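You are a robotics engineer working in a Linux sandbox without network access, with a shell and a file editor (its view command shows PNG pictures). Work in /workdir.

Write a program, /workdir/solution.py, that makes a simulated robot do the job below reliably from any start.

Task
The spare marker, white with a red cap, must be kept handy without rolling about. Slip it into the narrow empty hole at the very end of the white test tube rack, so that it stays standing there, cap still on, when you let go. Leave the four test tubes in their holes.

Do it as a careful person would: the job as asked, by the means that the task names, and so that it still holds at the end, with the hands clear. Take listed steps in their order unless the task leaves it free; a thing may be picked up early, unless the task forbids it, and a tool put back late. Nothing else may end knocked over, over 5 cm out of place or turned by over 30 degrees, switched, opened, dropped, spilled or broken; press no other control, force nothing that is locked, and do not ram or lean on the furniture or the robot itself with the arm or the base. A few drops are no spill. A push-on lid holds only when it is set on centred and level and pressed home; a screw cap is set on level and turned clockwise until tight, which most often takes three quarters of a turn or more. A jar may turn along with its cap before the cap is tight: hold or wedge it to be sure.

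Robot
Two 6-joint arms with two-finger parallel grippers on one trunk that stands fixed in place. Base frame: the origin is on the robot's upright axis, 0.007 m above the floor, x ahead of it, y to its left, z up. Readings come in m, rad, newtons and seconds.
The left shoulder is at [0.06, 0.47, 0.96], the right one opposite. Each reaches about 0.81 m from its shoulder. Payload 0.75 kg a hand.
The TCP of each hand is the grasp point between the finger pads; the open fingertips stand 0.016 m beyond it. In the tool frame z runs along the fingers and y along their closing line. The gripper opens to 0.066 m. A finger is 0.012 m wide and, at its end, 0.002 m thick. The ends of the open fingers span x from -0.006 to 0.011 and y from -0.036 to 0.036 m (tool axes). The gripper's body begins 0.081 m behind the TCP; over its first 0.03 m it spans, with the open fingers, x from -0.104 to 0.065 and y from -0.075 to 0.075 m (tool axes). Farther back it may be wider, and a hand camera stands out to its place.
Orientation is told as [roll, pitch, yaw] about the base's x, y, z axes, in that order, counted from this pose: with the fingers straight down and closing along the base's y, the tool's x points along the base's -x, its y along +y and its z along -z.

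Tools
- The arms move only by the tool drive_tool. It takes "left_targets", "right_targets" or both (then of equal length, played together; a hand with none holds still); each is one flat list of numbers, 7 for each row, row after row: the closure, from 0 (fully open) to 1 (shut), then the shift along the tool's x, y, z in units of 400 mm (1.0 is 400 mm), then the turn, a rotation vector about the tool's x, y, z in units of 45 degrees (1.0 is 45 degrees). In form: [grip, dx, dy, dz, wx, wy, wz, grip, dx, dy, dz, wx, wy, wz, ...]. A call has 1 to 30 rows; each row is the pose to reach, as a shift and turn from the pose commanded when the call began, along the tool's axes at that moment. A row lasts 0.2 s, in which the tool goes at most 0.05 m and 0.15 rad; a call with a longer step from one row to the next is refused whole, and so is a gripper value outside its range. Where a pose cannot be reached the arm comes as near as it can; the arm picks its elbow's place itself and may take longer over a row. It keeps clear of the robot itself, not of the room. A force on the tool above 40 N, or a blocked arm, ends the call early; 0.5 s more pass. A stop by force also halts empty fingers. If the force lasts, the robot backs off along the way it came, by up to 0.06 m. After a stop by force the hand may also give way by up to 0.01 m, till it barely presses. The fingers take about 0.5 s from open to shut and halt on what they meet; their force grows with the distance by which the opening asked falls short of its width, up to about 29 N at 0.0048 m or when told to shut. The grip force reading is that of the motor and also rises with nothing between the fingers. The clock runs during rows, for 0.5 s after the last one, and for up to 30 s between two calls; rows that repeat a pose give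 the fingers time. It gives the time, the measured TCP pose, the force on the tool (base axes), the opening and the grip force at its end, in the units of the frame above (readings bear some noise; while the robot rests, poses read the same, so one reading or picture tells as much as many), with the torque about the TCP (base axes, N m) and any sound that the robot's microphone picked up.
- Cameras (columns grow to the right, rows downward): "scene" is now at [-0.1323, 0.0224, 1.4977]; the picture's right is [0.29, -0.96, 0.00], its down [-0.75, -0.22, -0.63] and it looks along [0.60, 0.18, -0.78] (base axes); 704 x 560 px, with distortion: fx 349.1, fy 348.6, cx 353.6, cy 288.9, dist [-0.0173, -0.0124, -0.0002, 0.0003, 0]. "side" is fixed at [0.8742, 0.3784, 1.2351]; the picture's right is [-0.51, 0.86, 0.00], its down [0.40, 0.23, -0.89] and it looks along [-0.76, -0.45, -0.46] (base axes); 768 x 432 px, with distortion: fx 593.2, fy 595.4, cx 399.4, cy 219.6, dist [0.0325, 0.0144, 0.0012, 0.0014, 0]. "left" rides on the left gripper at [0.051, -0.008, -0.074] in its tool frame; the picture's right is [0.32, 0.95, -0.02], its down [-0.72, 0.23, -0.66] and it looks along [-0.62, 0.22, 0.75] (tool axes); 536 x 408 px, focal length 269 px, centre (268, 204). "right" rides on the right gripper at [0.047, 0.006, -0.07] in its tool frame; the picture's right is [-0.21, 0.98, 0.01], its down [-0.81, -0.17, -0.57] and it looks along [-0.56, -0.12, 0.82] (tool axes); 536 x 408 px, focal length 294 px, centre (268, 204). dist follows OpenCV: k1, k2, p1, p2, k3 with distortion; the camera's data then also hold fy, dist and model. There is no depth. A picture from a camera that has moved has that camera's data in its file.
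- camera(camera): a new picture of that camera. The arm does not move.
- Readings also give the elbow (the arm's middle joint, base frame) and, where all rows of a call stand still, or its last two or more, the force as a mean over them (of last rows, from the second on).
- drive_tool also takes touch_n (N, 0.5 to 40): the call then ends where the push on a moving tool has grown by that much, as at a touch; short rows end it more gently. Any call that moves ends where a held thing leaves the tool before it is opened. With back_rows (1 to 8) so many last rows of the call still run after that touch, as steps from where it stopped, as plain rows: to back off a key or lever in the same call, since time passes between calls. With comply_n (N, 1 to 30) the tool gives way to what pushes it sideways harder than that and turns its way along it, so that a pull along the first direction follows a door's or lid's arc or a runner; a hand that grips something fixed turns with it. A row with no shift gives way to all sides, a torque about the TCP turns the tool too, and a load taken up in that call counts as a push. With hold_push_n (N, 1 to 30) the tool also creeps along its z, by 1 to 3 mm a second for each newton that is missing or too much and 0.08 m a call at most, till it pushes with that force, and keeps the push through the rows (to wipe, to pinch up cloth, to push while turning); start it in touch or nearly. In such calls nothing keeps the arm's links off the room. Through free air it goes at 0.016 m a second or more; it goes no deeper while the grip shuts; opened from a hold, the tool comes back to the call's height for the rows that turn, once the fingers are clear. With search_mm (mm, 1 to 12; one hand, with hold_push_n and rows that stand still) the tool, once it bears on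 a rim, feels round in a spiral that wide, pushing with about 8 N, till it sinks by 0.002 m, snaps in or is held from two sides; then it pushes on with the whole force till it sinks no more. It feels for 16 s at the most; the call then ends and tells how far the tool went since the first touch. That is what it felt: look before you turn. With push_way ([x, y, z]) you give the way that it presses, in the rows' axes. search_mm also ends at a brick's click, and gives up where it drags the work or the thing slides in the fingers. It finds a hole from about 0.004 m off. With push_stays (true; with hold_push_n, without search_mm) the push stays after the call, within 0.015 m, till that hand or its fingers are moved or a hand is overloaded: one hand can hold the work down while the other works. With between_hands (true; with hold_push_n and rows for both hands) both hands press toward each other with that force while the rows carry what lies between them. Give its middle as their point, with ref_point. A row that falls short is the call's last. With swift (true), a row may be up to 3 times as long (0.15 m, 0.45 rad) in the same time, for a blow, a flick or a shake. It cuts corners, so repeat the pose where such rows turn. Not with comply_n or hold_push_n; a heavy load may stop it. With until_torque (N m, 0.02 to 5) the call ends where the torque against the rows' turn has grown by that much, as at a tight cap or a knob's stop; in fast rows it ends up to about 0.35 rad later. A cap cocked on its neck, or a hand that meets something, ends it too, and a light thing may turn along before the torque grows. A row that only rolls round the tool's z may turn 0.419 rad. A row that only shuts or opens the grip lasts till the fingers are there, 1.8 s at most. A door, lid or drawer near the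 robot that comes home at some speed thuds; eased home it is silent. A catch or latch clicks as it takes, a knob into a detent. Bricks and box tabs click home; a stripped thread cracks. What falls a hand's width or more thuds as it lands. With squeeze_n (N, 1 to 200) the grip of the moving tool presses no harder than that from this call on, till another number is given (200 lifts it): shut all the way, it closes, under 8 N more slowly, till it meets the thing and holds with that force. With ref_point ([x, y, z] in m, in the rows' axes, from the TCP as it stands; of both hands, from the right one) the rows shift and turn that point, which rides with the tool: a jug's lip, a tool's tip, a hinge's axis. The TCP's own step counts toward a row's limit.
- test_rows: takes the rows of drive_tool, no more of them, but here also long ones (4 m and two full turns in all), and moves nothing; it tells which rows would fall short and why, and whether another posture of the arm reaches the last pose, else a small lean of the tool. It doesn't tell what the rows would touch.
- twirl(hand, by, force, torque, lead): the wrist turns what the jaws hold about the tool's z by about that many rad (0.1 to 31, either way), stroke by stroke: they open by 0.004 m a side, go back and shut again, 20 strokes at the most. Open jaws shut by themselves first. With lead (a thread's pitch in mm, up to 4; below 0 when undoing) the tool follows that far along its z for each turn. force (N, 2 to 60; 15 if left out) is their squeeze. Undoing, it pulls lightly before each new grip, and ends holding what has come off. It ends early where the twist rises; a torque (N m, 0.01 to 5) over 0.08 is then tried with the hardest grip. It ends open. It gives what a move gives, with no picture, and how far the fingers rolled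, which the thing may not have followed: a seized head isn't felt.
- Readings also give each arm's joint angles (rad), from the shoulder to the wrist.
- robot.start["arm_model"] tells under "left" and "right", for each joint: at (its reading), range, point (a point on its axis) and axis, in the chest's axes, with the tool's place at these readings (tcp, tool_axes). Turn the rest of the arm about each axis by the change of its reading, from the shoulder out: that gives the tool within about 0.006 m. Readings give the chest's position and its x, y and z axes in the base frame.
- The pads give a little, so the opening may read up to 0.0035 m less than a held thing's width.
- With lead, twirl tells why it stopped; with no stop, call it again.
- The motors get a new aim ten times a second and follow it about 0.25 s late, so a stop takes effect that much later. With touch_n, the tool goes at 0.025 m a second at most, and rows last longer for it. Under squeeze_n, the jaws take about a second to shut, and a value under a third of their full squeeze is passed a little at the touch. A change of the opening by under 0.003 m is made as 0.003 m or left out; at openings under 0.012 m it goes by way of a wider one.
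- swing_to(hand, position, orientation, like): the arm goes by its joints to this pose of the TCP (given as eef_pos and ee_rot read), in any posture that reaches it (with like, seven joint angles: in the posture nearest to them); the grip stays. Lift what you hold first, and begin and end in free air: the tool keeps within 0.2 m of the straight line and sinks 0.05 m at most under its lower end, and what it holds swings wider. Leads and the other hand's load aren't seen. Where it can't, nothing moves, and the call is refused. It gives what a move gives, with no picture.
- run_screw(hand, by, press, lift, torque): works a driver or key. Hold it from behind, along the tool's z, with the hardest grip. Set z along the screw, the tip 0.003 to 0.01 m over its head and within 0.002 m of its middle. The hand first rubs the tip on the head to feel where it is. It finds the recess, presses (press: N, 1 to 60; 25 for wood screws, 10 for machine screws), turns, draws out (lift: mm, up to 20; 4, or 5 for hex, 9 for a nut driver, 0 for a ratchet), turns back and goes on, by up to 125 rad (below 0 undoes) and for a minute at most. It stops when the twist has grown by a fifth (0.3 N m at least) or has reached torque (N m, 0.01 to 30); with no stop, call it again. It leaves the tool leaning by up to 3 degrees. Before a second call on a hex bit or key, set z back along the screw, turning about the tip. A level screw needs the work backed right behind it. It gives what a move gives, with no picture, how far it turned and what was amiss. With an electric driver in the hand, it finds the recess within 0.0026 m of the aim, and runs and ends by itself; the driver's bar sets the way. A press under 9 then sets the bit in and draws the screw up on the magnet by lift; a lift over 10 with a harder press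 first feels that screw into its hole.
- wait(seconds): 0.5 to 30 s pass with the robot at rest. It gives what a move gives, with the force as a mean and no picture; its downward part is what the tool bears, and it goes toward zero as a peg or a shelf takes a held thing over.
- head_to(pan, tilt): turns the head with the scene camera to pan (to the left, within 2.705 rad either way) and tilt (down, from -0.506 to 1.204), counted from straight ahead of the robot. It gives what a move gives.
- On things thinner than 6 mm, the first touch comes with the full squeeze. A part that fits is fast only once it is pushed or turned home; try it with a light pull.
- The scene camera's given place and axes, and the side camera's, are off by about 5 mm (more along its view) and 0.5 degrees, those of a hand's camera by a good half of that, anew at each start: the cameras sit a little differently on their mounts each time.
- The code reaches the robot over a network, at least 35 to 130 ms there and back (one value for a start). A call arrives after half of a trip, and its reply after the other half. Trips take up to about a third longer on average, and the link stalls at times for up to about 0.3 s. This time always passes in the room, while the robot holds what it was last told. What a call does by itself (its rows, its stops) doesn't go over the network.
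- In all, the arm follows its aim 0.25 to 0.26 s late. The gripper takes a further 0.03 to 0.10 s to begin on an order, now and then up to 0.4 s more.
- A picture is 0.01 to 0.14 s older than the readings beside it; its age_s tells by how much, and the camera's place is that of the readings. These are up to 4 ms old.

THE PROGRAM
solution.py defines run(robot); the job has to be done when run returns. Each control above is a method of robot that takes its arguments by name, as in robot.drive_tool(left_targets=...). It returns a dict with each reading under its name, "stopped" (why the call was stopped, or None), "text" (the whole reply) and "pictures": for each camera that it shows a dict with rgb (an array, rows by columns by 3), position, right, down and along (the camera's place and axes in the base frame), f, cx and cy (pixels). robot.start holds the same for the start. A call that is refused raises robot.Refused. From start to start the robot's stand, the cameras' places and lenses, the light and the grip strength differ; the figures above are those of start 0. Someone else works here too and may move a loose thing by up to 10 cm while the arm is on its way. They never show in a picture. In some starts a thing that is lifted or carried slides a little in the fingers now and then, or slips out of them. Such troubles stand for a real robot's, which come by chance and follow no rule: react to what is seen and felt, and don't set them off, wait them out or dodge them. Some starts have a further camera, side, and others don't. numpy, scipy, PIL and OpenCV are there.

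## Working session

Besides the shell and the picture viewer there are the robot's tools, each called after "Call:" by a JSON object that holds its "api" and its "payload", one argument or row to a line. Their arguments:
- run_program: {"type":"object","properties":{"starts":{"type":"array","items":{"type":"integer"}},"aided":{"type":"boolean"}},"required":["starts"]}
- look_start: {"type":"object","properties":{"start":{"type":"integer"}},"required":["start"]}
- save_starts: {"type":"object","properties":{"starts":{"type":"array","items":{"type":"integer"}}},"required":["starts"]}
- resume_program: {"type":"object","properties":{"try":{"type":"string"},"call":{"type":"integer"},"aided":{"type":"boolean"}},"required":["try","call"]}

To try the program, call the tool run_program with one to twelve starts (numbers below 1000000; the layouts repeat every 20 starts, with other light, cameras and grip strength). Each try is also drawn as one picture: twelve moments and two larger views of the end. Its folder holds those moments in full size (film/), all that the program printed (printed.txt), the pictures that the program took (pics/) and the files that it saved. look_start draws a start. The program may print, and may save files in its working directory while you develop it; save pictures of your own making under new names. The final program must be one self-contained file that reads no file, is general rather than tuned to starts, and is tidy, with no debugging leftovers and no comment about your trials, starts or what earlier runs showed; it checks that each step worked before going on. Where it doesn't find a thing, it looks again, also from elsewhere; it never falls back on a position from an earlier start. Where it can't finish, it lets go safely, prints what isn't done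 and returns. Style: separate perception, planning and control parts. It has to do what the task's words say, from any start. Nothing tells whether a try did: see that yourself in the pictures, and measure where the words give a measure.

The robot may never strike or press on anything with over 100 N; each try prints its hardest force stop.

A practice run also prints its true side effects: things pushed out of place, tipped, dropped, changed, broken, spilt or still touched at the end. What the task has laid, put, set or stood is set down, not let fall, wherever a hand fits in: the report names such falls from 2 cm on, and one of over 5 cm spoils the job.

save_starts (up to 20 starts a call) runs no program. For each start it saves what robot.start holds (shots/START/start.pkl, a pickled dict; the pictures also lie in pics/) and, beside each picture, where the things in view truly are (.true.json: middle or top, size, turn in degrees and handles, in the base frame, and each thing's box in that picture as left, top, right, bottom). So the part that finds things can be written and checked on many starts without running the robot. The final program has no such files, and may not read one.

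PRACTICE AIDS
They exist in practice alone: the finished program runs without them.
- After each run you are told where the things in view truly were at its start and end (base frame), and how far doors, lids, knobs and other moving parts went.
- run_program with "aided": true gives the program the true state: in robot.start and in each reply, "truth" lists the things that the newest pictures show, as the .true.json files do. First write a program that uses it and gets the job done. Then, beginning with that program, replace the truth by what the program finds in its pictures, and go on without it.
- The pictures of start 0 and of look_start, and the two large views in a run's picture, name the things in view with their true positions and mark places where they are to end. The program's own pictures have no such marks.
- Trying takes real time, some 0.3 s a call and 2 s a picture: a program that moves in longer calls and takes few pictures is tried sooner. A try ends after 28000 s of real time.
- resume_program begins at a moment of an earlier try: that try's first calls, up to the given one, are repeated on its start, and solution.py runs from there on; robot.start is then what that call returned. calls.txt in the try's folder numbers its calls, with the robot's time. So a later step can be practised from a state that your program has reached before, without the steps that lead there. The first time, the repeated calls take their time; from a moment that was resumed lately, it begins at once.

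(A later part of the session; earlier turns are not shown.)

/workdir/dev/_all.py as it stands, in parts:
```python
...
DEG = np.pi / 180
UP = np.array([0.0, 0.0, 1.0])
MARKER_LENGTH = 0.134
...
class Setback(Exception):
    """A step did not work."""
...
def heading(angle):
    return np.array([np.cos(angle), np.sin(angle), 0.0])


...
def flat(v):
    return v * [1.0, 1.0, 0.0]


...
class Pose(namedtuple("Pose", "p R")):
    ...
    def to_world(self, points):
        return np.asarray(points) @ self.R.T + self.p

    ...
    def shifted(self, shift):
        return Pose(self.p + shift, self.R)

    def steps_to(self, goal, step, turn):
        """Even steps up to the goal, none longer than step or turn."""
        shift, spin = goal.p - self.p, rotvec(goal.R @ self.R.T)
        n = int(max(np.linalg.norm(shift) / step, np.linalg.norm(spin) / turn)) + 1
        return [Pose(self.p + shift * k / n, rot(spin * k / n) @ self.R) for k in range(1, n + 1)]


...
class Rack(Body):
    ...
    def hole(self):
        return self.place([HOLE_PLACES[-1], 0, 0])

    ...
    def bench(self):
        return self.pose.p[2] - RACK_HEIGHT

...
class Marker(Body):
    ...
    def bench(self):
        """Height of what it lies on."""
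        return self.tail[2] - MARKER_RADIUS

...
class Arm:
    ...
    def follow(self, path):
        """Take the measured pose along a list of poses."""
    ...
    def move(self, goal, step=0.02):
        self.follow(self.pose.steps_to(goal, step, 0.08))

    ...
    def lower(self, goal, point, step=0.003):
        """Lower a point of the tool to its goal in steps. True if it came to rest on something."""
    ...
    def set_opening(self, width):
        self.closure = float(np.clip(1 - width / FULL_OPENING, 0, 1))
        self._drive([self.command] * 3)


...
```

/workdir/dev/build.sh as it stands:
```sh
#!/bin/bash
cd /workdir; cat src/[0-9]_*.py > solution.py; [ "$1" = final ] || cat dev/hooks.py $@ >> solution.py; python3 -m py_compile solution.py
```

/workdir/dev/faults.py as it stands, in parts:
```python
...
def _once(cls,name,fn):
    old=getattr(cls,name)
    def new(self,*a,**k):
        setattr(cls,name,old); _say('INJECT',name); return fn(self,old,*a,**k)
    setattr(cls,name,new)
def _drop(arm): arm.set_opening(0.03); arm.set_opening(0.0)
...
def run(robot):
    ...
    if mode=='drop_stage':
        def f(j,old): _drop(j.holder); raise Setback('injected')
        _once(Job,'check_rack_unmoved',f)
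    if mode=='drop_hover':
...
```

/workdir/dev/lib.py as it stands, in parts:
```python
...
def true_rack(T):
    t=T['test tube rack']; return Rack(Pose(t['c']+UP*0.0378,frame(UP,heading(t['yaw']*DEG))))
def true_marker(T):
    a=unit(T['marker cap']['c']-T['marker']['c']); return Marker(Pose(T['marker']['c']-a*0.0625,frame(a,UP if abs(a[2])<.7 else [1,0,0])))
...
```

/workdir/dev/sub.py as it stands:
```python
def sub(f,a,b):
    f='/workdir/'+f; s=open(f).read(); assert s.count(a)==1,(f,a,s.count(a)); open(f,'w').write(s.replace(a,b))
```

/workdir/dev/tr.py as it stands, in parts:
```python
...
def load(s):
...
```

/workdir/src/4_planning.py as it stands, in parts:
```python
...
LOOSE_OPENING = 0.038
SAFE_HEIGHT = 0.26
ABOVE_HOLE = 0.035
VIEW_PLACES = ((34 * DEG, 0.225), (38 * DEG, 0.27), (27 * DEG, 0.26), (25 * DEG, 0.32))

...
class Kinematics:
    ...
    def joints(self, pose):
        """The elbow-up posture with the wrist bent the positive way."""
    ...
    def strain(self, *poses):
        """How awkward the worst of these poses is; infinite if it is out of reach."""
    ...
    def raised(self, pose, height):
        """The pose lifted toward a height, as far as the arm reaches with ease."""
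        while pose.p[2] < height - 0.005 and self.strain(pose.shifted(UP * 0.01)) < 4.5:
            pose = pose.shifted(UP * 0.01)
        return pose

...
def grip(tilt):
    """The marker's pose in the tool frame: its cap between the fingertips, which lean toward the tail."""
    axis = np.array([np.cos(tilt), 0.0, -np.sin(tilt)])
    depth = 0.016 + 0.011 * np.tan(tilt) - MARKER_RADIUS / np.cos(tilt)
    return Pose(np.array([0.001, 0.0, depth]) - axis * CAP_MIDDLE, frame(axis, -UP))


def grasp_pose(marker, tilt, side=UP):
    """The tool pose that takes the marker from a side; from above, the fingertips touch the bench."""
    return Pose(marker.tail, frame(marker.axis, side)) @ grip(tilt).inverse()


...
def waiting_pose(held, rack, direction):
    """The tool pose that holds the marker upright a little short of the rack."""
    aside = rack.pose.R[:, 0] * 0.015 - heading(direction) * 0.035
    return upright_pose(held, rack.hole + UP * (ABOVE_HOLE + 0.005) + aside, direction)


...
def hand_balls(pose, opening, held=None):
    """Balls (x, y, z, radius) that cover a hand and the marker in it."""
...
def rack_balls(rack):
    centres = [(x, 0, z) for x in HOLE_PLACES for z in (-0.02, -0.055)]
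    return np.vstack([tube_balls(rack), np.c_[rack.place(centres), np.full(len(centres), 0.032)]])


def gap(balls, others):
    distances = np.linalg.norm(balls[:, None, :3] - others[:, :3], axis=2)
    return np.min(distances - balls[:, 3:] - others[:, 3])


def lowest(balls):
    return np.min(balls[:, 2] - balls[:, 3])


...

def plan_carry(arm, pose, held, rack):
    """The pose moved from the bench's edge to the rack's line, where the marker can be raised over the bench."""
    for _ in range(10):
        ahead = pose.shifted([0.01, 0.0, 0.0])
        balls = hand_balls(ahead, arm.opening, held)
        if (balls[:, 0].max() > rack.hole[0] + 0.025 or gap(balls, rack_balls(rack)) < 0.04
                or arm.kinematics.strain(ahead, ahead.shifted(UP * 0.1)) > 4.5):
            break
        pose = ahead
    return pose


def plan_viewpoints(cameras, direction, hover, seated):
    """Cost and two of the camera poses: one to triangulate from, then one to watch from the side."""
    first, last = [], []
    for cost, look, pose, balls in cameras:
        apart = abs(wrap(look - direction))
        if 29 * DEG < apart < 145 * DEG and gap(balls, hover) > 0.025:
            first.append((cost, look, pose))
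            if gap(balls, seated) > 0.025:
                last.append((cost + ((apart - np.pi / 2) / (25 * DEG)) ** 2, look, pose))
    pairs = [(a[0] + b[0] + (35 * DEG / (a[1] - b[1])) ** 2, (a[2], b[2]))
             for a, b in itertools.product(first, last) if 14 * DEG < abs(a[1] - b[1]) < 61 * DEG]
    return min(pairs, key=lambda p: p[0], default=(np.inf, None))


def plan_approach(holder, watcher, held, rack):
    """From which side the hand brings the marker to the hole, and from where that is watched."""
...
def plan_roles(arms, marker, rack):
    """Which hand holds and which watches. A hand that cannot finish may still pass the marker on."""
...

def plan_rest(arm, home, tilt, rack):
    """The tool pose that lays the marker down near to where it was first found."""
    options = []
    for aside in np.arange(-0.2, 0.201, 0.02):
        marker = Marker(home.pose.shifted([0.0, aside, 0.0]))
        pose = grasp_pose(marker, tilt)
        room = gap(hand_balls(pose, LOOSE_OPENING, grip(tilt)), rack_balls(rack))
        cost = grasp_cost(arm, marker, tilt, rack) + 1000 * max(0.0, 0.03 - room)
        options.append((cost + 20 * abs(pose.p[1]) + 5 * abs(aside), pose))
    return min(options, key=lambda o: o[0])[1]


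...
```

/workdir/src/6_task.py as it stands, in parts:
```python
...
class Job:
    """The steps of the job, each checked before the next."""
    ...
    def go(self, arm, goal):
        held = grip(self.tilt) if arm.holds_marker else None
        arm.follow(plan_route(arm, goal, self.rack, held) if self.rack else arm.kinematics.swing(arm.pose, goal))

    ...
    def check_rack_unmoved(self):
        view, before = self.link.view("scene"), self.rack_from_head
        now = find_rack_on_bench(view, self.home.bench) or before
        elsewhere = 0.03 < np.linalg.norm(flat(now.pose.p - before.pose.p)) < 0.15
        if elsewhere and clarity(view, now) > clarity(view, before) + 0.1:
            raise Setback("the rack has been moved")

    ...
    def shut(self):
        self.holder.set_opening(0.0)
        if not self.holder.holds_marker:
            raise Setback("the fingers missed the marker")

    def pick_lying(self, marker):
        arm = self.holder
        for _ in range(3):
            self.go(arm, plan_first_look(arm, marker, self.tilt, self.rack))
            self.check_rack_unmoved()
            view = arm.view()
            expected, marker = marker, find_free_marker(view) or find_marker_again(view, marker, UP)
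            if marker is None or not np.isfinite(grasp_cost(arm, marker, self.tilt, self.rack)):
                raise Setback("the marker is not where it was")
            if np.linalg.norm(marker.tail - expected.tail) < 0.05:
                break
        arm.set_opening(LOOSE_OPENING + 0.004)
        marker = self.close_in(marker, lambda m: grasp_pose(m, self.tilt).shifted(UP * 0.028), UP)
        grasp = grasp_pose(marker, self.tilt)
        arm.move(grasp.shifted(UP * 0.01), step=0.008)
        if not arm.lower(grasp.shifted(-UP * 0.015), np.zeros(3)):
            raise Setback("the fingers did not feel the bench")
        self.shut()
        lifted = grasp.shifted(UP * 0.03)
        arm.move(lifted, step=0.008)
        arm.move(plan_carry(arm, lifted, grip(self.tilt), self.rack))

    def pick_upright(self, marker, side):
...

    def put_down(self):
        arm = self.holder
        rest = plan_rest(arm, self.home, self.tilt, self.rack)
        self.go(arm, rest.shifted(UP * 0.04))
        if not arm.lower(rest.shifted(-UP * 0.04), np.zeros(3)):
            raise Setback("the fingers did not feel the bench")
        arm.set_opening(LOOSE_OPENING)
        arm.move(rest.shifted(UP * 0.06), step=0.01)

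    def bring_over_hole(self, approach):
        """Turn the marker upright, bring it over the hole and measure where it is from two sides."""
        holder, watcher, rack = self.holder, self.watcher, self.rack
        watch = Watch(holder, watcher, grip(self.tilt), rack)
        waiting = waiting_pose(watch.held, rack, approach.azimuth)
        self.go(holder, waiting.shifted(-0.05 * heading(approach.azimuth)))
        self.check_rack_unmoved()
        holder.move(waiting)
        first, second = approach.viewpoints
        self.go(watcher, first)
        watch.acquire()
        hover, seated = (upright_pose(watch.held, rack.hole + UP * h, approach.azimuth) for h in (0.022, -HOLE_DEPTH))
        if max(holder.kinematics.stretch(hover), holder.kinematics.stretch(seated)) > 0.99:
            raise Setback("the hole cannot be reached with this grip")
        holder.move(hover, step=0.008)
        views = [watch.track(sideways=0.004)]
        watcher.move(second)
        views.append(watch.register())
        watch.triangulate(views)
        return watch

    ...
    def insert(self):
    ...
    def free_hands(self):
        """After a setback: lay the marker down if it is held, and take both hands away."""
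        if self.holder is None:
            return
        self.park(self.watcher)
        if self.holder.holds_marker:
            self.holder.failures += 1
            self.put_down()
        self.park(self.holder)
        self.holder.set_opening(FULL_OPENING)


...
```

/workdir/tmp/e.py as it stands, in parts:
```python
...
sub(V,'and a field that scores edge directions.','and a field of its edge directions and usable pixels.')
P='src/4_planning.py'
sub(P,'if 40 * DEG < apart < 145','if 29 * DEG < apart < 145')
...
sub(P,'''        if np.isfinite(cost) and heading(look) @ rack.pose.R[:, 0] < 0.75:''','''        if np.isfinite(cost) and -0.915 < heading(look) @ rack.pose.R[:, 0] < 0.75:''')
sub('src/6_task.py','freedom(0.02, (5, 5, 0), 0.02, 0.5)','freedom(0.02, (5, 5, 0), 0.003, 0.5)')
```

```bash
cd /workdir && rm -rf src_v3 && cp -r src src_v3 && python3 - <<'E'
import sys,re; sys.path.insert(0,'dev')
from sub import sub
f='src/4_planning.py'; s=open(f).read()
a=s.index('def plan_carry'); b=s.index('def plan_viewpoints'); s=s[:a]+s[b:]
a=s.index('def plan_rest'); s=s[:a]+'''def plan_turn(arm, goal, held, rack):
    """Poses that give the held marker the goal's attitude, low over a free spot well in from the bench's edge."""
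    turn = []
    for pose in [arm.pose] + arm.kinematics.swing(arm.pose, goal):
        middle = (pose @ held).to_world(UP * MARKER_LENGTH / 2)
        rise = rack.bench + CARRY_HEIGHT - lowest(hand_balls(pose, arm.opening, held))
        turn.append(pose.shifted(flat(rack.hole - middle) + UP * rise))
    swept, obstacles = np.vstack([hand_balls(pose, arm.opening, held) for pose in turn]), rack_balls(rack)
    spots = itertools.product(np.arange(-0.14, 0, 0.01), np.arange(-0.24, 0.241, 0.02), [0.0])
    for spot in sorted(spots, key=lambda s: abs(s[1]) - 3 * s[0]):
        balls, path = swept + [*spot, 0.0], [pose.shifted(spot) for pose in turn]
        before_glassware = np.max(balls[:, 0] + balls[:, 3]) < rack.hole[0] + 0.035
        if before_glassware and gap(balls, obstacles) > 0.03 and arm.kinematics.strain(*path) < 4.5:
            return path
    return [goal]


def plan_route(arm, goal, rack, held=None):
    """The lowest way to a pose that keeps well clear of the rack and the bench."""
    start, obstacles, route = arm.pose, rack_balls(rack), None
    ends = [hand_balls(end, arm.opening, held) for end in (start, goal)]
    wanted = min(0.04, *(gap(end, obstacles) for end in ends)) - 0.005
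    least, floor = (0.13, rack.bench + 0.07) if held is None else (0.04, min(map(lowest, ends)) - 0.005)
    for height in rack.bench + np.arange(least, SAFE_HEIGHT + 0.06, 0.03):
        up, over = (arm.kinematics.raised(end, height) for end in (start, goal))
        swing = arm.kinematics.swing(up, over)
        route = start.steps_to(up, 0.02, 0.1) + swing + over.steps_to(goal, 0.02, 0.1)
        balls = np.vstack([hand_balls(pose, arm.opening, held) for pose in swing])
        if gap(balls, obstacles) > wanted and lowest(balls) > floor:
            break
    return route


'''
s=s.replace("SAFE_HEIGHT = 0.26\n","SAFE_HEIGHT = 0.26\nCARRY_HEIGHT = 0.035\n")
open(f,'w').write(s)
f='src/6_task.py'
sub(f,"elsewhere = 0.03 <","elsewhere = 0.012 <")
sub(f,'''        if not arm.lower(grasp.shifted(-UP * 0.015), np.zeros(3)):
            raise Setback("the fingers did not feel the bench")
        self.shut()
        lifted = grasp.shifted(UP * 0.03)
        arm.move(lifted, step=0.008)
        arm.move(plan_carry(arm, lifted, grip(self.tilt), self.rack))
''','''        cap_overhangs = not arm.lower(grasp.shifted(-UP * 0.015), np.zeros(3))
        if cap_overhangs:
            arm.move(grasp.shifted(-UP * 0.005), step=0.004)
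        self.shut()
        arm.move(grasp.shifted(UP * CARRY_HEIGHT), step=0.008)
''')
sub(f,'''    def put_down(self):
        arm = self.holder
        rest = plan_rest(arm, self.home, self.tilt, self.rack)
        self.go(arm, rest.shifted(UP * 0.04))
        if not arm.lower(rest.shifted(-UP * 0.04), np.zeros(3)):
            raise Setback("the fingers did not feel the bench")
        arm.set_opening(LOOSE_OPENING)
        arm.move(rest.shifted(UP * 0.06), step=0.01)
''','''    def turn_marker(self, goal):
        """Give the holding hand the goal's attitude; returns the pose in which it ends."""
        turn = plan_turn(self.holder, goal, grip(self.tilt), self.rack)
        self.go(self.holder, turn[0])
        self.holder.follow(turn)
        return turn[-1]

    def put_down(self):
        arm = self.holder
        above = self.turn_marker(grasp_pose(self.home, self.tilt).shifted(UP * CARRY_HEIGHT))
        if not arm.lower(above.shifted(-UP * 2 * CARRY_HEIGHT), np.zeros(3)):
            raise Setback("the fingers did not feel the bench")
        arm.set_opening(LOOSE_OPENING)
        arm.move(above.shifted(UP * 0.025), step=0.01)
''')
sub(f,'''        self.go(holder, waiting.shifted(-0.05 * heading(approach.azimuth)))
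        self.check_rack_unmoved()
        holder.move(waiting)
''','''        self.turn_marker(waiting.shifted(-0.05 * heading(approach.azimuth)))
        self.check_rack_unmoved()
        self.go(holder, waiting)
''')
sub(f,'''        if self.holder.holds_marker:
            self.holder.failures += 1
            self.put_down()
''','''        self.holder.failures += 1 if self.holder.holds_marker else 0.3
        if self.holder.holds_marker:
            self.put_down()
''')
E
cd dev; cat > t22.py <<'E'
from lib import *
class Rb: pass
class Fake:
    def __init__(s,a,pose): s.kinematics=a.kinematics; s.pose=pose; s.opening=0.014
for s in range(20):
    st,T=load(s); rb=Rb(); rb.start=st; J=Job(rb); J.rack=rack=true_rack(T); m=true_marker(T)
    best=plan_roles(J.arms,m,rack).holder
    for h,w in itertools.permutations(J.arms):
        h.failures=0; w.failures=1000
        r=plan_roles(J.arms,m,rack)
        if r.holder is not h: continue
        held=grip(r.tilt); a=plan_approach(h,w,held,rack)
        if not a.viewpoints: continue
        t=time.time(); st0=grasp_pose(m,r.tilt).shifted(UP*.027); wait=waiting_pose(held,rack,a.azimuth)
        turn=plan_turn(Fake(h,st0),wait.shifted(-.05*heading(a.azimuth)),held,rack); t=time.time()-t
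        r1=plan_route(Fake(h,st0),turn[0],rack,held); r2=plan_route(Fake(h,turn[-1]),wait,rack,held)
        B=lambda P:np.vstack([hand_balls(p,.014,held) for p in P])
        H=lambda P:round(max((p@held).p[2]-rack.bench for p in P)*1e3)
        q=np.array([h.kinematics.joints(p) for p in r1+turn+r2])
        print(s,h.name[0],'*' if h is best else ' ',f'az {a.azimuth/DEG:.0f} n {len(r1)},{len(turn)},{len(r2)} spot',np.round(((turn[0]@held).to_world(UP*.067)-rack.hole)[:2]*1e3),'tail max',H(r1),H(turn),H(r2),'gap %.0f'%(gap(B(r1+turn+r2),rack_balls(rack))*1e3),'strain %.1f'%h.kinematics.strain(*turn),'dq %.2f'%np.abs(np.diff(q,axis=0)).max(),'ymin %.2f'%B(turn)[:,1].min(),f'{t:.1f}s')
E
python3 t22.py
```

```text
0 l * az 0 n 6,26,8 spot [ -40. -100.] tail max 45 51 115 gap 34 strain 0.2 dq 0.11 ymin -0.03 0.0s
0 r   az 75 n 9,19,8 spot [ -40. -100.] tail max 45 45 115 gap 35 strain 4.5 dq 0.22 ymin -0.17 0.0s
1 l * az 0 n 6,27,8 spot [ -40. -100.] tail max 45 51 115 gap 35 strain 0.0 dq 0.11 ymin -0.02 0.0s
1 r   az 75 n 7,19,9 spot [ -40. -120.] tail max 45 45 115 gap 39 strain 2.9 dq 0.21 ymin -0.18 0.0s
2 l   az 0 n 7,27,8 spot [-40. -80.] tail max 45 52 115 gap 32 strain 0.1 dq 0.12 ymin -0.05 0.0s
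2 r * az 80 n 8,19,7 spot [-40. -80.] tail max 45 45 115 gap 34 strain 0.7 dq 0.25 ymin -0.17 0.0s
3 l   az 10 n 7,25,8 spot [ -40. -100.] tail max 45 54 115 gap 32 strain 1.0 dq 0.11 ymin -0.06 0.0s
3 r * az 70 n 10,17,8 spot [-40. -80.] tail max 45 45 115 gap 37 strain 3.4 dq 0.32 ymin -0.15 0.0s
4 l * az -10 n 6,27,8 spot [ -40. -100.] tail max 45 54 115 gap 33 strain 0.0 dq 0.11 ymin -0.01 0.0s
4 r   az 70 n 9,19,10 spot [ -40. -120.] tail max 45 45 115 gap 39 strain 3.7 dq 0.22 ymin -0.16 0.0s
5 r * az 85 n 7,19,8 spot [-60. -80.] tail max 45 45 115 gap 39 strain 0.2 dq 0.21 ymin -0.29 0.0s
6 l   az -15 n 5,27,9 spot [ -40. -100.] tail max 45 53 115 gap 30 strain 2.9 dq 0.12 ymin -0.13 0.0s
6 r * az 85 n 7,19,7 spot [-50. -80.] tail max 45 45 115 gap 39 strain 0.2 dq 0.22 ymin -0.25 0.0s
7 l   az 0 n 7,27,8 spot [ -40. -100.] tail max 45 51 115 gap 35 strain 0.0 dq 0.11 ymin -0.03 0.0s
7 r * az 75 n 10,18,8 spot [-40. -80.] tail max 45 45 115 gap 38 strain 3.9 dq 0.30 ymin -0.14 0.0s
8 l   az -5 n 6,27,8 spot [-50. -80.] tail max 45 51 115 gap 32 strain 2.3 dq 0.11 ymin -0.12 0.0s
8 r * az 80 n 7,18,7 spot [-50. -80.] tail max 45 45 115 gap 39 strain 0.6 dq 0.24 ymin -0.25 0.0s
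9 l   az -10 n 5,27,9 spot [ -40. -100.] tail max 45 53 115 gap 34 strain 0.0 dq 0.12 ymin -0.04 0.0s
9 r * az 80 n 9,18,7 spot [-40. -80.] tail max 45 45 115 gap 35 strain 1.8 dq 0.27 ymin -0.15 0.0s
10 l   az 0 n 5,27,9 spot [ -40. -100.] tail max 45 51 115 gap 37 strain 1.2 dq 0.12 ymin -0.10 0.0s
10 r * az 85 n 7,19,7 spot [-50. -80.] tail max 45 45 115 gap 39 strain 0.3 dq 0.23 ymin -0.22 0.0s
11 l   az 0 n 6,27,9 spot [ -40. -100.] tail max 45 50 115 gap 35 strain 0.0 dq 0.11 ymin -0.02 0.0s
11 r * az 75 n 9,18,8 spot [-40. -80.] tail max 45 45 115 gap 38 strain 3.4 dq 0.30 ymin -0.14 0.0s
12 l   az 0 n 6,27,8 spot [ -40. -100.] tail max 45 51 115 gap 31 strain 0.4 dq 0.11 ymin -0.07 0.0s
12 r * az 80 n 8,19,7 spot [-40. -80.] tail max 45 45 115 gap 38 strain 1.1 dq 0.26 ymin -0.19 0.0s
13 l   az -5 n 6,28,9 spot [ -40. -100.] tail max 45 52 115 gap 34 strain 0.0 dq 0.11 ymin -0.02 0.0s
13 r * az 75 n 9,17,8 spot [-40. -80.] tail max 45 45 115 gap 35 strain 3.0 dq 0.31 ymin -0.13 0.0s
14 l   az 15 n 7,28,8 spot [-40. -80.] tail max 45 50 115 gap 34 strain 3.4 dq 0.11 ymin -0.09 0.0s
14 r * az 70 n 9,19,8 spot [-40. -80.] tail max 45 45 115 gap 37 strain 2.0 dq 0.27 ymin -0.19 0.0s
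15 l   az 5 n 7,27,8 spot [-40. -80.] tail max 45 51 115 gap 30 strain 0.7 dq 0.11 ymin -0.09 0.0s
15 r * az 85 n 8,19,8 spot [-50. -80.] tail max 45 45 115 gap 38 strain 0.7 dq 0.24 ymin -0.22 0.0s
16 l   az -10 n 5,27,9 spot [ -40. -100.] tail max 45 52 115 gap 34 strain 0.0 dq 0.11 ymin -0.01 0.0s
16 r * az 80 n 9,18,8 spot [-40. -80.] tail max 45 45 115 gap 35 strain 2.9 dq 0.29 ymin -0.12 0.0s
17 l   az 0 n 7,28,8 spot [-40. -80.] tail max 45 52 115 gap 31 strain 0.0 dq 0.11 ymin -0.02 0.0s
17 r * az 75 n 10,18,8 spot [-40. -80.] tail max 45 45 115 gap 34 strain 2.0 dq 0.30 ymin -0.14 0.0s
18 l * az 20 n 7,25,8 spot [-40. -80.] tail max 45 52 115 gap 32 strain 0.0 dq 0.11 ymin 0.00 0.0s
18 r   az 75 n 10,20,10 spot [ -50. -100.] tail max 45 45 115 gap 36 strain 4.3 dq 0.23 ymin -0.13 0.0s
19 l   az 20 n 6,28,7 spot [-40. -80.] tail max 45 50 115 gap 34 strain 0.1 dq 0.11 ymin -0.03 0.0s
19 r * az 75 n 10,18,8 spot [-40. -80.] tail max 45 45 115 gap 35 strain 2.6 dq 0.31 ymin -0.13 0.0s
```

```bash
cd /workdir && cat > dev/resume.py <<'E'

_run3=run
def run(robot):
    if 'left' not in robot.start.get('pictures',{}) or 'right' not in robot.start['pictures']:
        robot.drive_tool(right_targets=[0.0]*21,left_targets=[0.0]*21)
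        robot.start.setdefault('pictures',{})
        for c in('left','right'):
            o=robot.camera(camera=c); robot.start['pictures'][c]=o['pictures'][c]
    _run3(robot)
E
dev/build.sh dev/resume.py; sed -n 50,60p runs/015_start300/calls.txt | cut -c1-120
```

```text
50 109.9 s drive_tool
51 111.3 s drive_tool
52 112.2 s drive_tool
53 114.6 s drive_tool
54 118.8 s drive_tool
55 120.4 s drive_tool
56 121.5 s head_to
57 121.5 s camera
58 128.2 s drive_tool
59 128.3 s camera
60 130.9 s drive_tool
```

Call:
{"api": "resume_program", "payload": {
  "try": "015_start300",
  "call": 55,
  "aided": true
}}

```text
start 300: the program ran to its end; ended at 242 s after 78 calls; force stops 0; side effects: none; picture: runs/016_start300/film.png
truly, at the start (base frame, m): marker middle [0.376, -0.014, 0.8], turned -91.0 degrees; sixth rack hole top [0.491, 0.123, 0.797], turned -87.0 degrees; test tube middle [0.487, 0.201, 0.872], turned -87.0 degrees; test tube middle [0.488, 0.175, 0.872], turned -87.0 degrees; test tube middle [0.485, 0.227, 0.872], turned -87.0 degrees; test tube middle [0.484, 0.253, 0.872], turned -87.0 degrees; marker cap middle [0.324, -0.013, 0.8], turned -91.0 degrees; test tube rack middle [0.488, 0.188, 0.83], turned -87.0 degrees; conical flask middle [0.63, 0.108, 0.865], turned -116.0 degrees; stirring rod middle [0.567, -0.275, 0.796], turned -87.0 degrees; lab beaker middle [0.646, 0.322, 0.84], turned -24.0 degrees; conical flask middle [0.658, -0.128, 0.865], turned -121.0 degrees; lab beaker middle [0.716, 0.244, 0.84], turned -103.0 degrees; sample bottle middle [0.688, 0.456, 0.872], turned -79.0 degrees; dial middle [0.696, -0.356, 0.84], turned to 0.0 degrees (shut 0.0, open 355.0); conical flask middle [0.744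, 0.004, 0.865], turned -117.0 degrees
truly, at the end (base frame, m): marker middle [0.494, 0.123, 0.859], turned -60.0 degrees; sixth rack hole top [0.492, 0.123, 0.797], turned -87.0 degrees; test tube middle [0.484, 0.253, 0.872], turned -87.0 degrees; test tube middle [0.486, 0.227, 0.872], turned -87.0 degrees; test tube middle [0.487, 0.201, 0.872], turned -87.0 degrees; test tube middle [0.489, 0.175, 0.872], turned -87.0 degrees; marker cap middle [0.494, 0.123, 0.911], turned -60.0 degrees; test tube rack middle [0.488, 0.188, 0.83], turned -87.0 degrees; stirring rod middle [0.567, -0.275, 0.796], turned -87.0 degrees; lab beaker middle [0.646, 0.322, 0.84], turned -24.0 degrees; bottle cap middle [0.688, 0.456, 0.946], turned -79.0 degrees
truly, parts that move: dial turns from 0 (shut) to 355 (open) degrees: 0 at the start, 0 to 0 on the way, 0 at the end; right glassware cupboard door turns from 0 (shut) to 108 (open) degrees: 0 at the start, 0 to 0 on the way, 0 at the end; left glassware cupboard door turns from 0 (shut) to 108 (open) degrees: 0 at the start, 0 to 0 on the way, 0 at the end
The marker stands in the end hole of the rack.
```

```bash
cd /workdir && cut -c1-150 runs/016_start300/dbg.txt | head -16; cat > dev/modes.py <<'E'

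MODES={k:'none' for k in range(20)}
MODES.update({1:'putdown',5:'putdown',7:'putdown',6:'left',14:'left',4:'right',18:'right',8:'fifth',12:'drop_stage',9:('lay',0.33,0.12,70)})
E
python3 - <<'E'
import sys; sys.path.insert(0,'dev')
from sub import sub
sub('dev/faults.py',"""        def f(j,old): _drop(j.holder); raise Setback('injected')
        _once(Job,'check_rack_unmoved',f)""","""        def f(j,old,g): old(j,g); _drop(j.holder); raise Setback('injected')
        _once(Job,'turn_marker',f)""")
E
dev/build.sh dev/modes.py dev/faults.py
```

```text
[5] inspect cl 0.72 [0.4 0.8 0.8 0.8 0.2 0.1]
[7] rackcheck 0.00 vis 0.00 None
[11] holder left 17 cl 0.80
[19] lower False [-0.4  0.   0.4] [-0.3 -3.2  5.4]
[21]   inhand cap [-5.   8.2 -1.1] ang 20 d 51.5 f 33.2 t 159.9
[22]   inhand cap [-4.5  8.5  0.5] ang 34 d 51.9 f 33.3 t 161.7
[24]   inhand cap [  4.2 -13.5   9. ] ang 31 d 52.6 f 33.2 t 170.2
[25] rackcheck 0.65 vis 0.59 (array([-0.7, -0.5,  0.8]), '0.64')
[28] acquire [-8.4 -7.5 43. ] [  2.9 -11.7] sc 1.000 cl 0.62 0.88 ERR [-2.6  1.5  1.1] [-2.1  2.2]
[30] track [ 1.9  2.5 28.7] [-0.8 -0.9] sc 1.000 cl 0.60 0.91 ERR [-3.   0.9  1.1] [-2.6  2.6]
[32] triangulate [ 1.   3.7 27.8] [-0.1 -1.5] sc 1.000 cl 0.56 0.91 ERR [-3.2  1.5  0.3] [-2.1  0.9]
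[35] lower False [ 1.  -0.7  0.6] [ 0.3 -4.5  5.5]
[37] track [-0.5  0.5  7.7] [ 0.1 -0.3] sc 1.000 cl 0.60 0.90 ERR [-3.3  1.5  0.2] [-0.9  0.9]
[42] lower False [-0.1  0.2 -2. ] [ 1.8 -3.9  6.1]
[43] track [  0.5   0.1 -10.4] [-0.  0.] sc 1.000 cl 0.57 0.88 ERR [-2.4  1.5  0.1] [-1.   1.3]
[48]   inhand cap [  6.4 -13.8   7.3] ang 32 d 52.0 f 33.2 t 203.0
```

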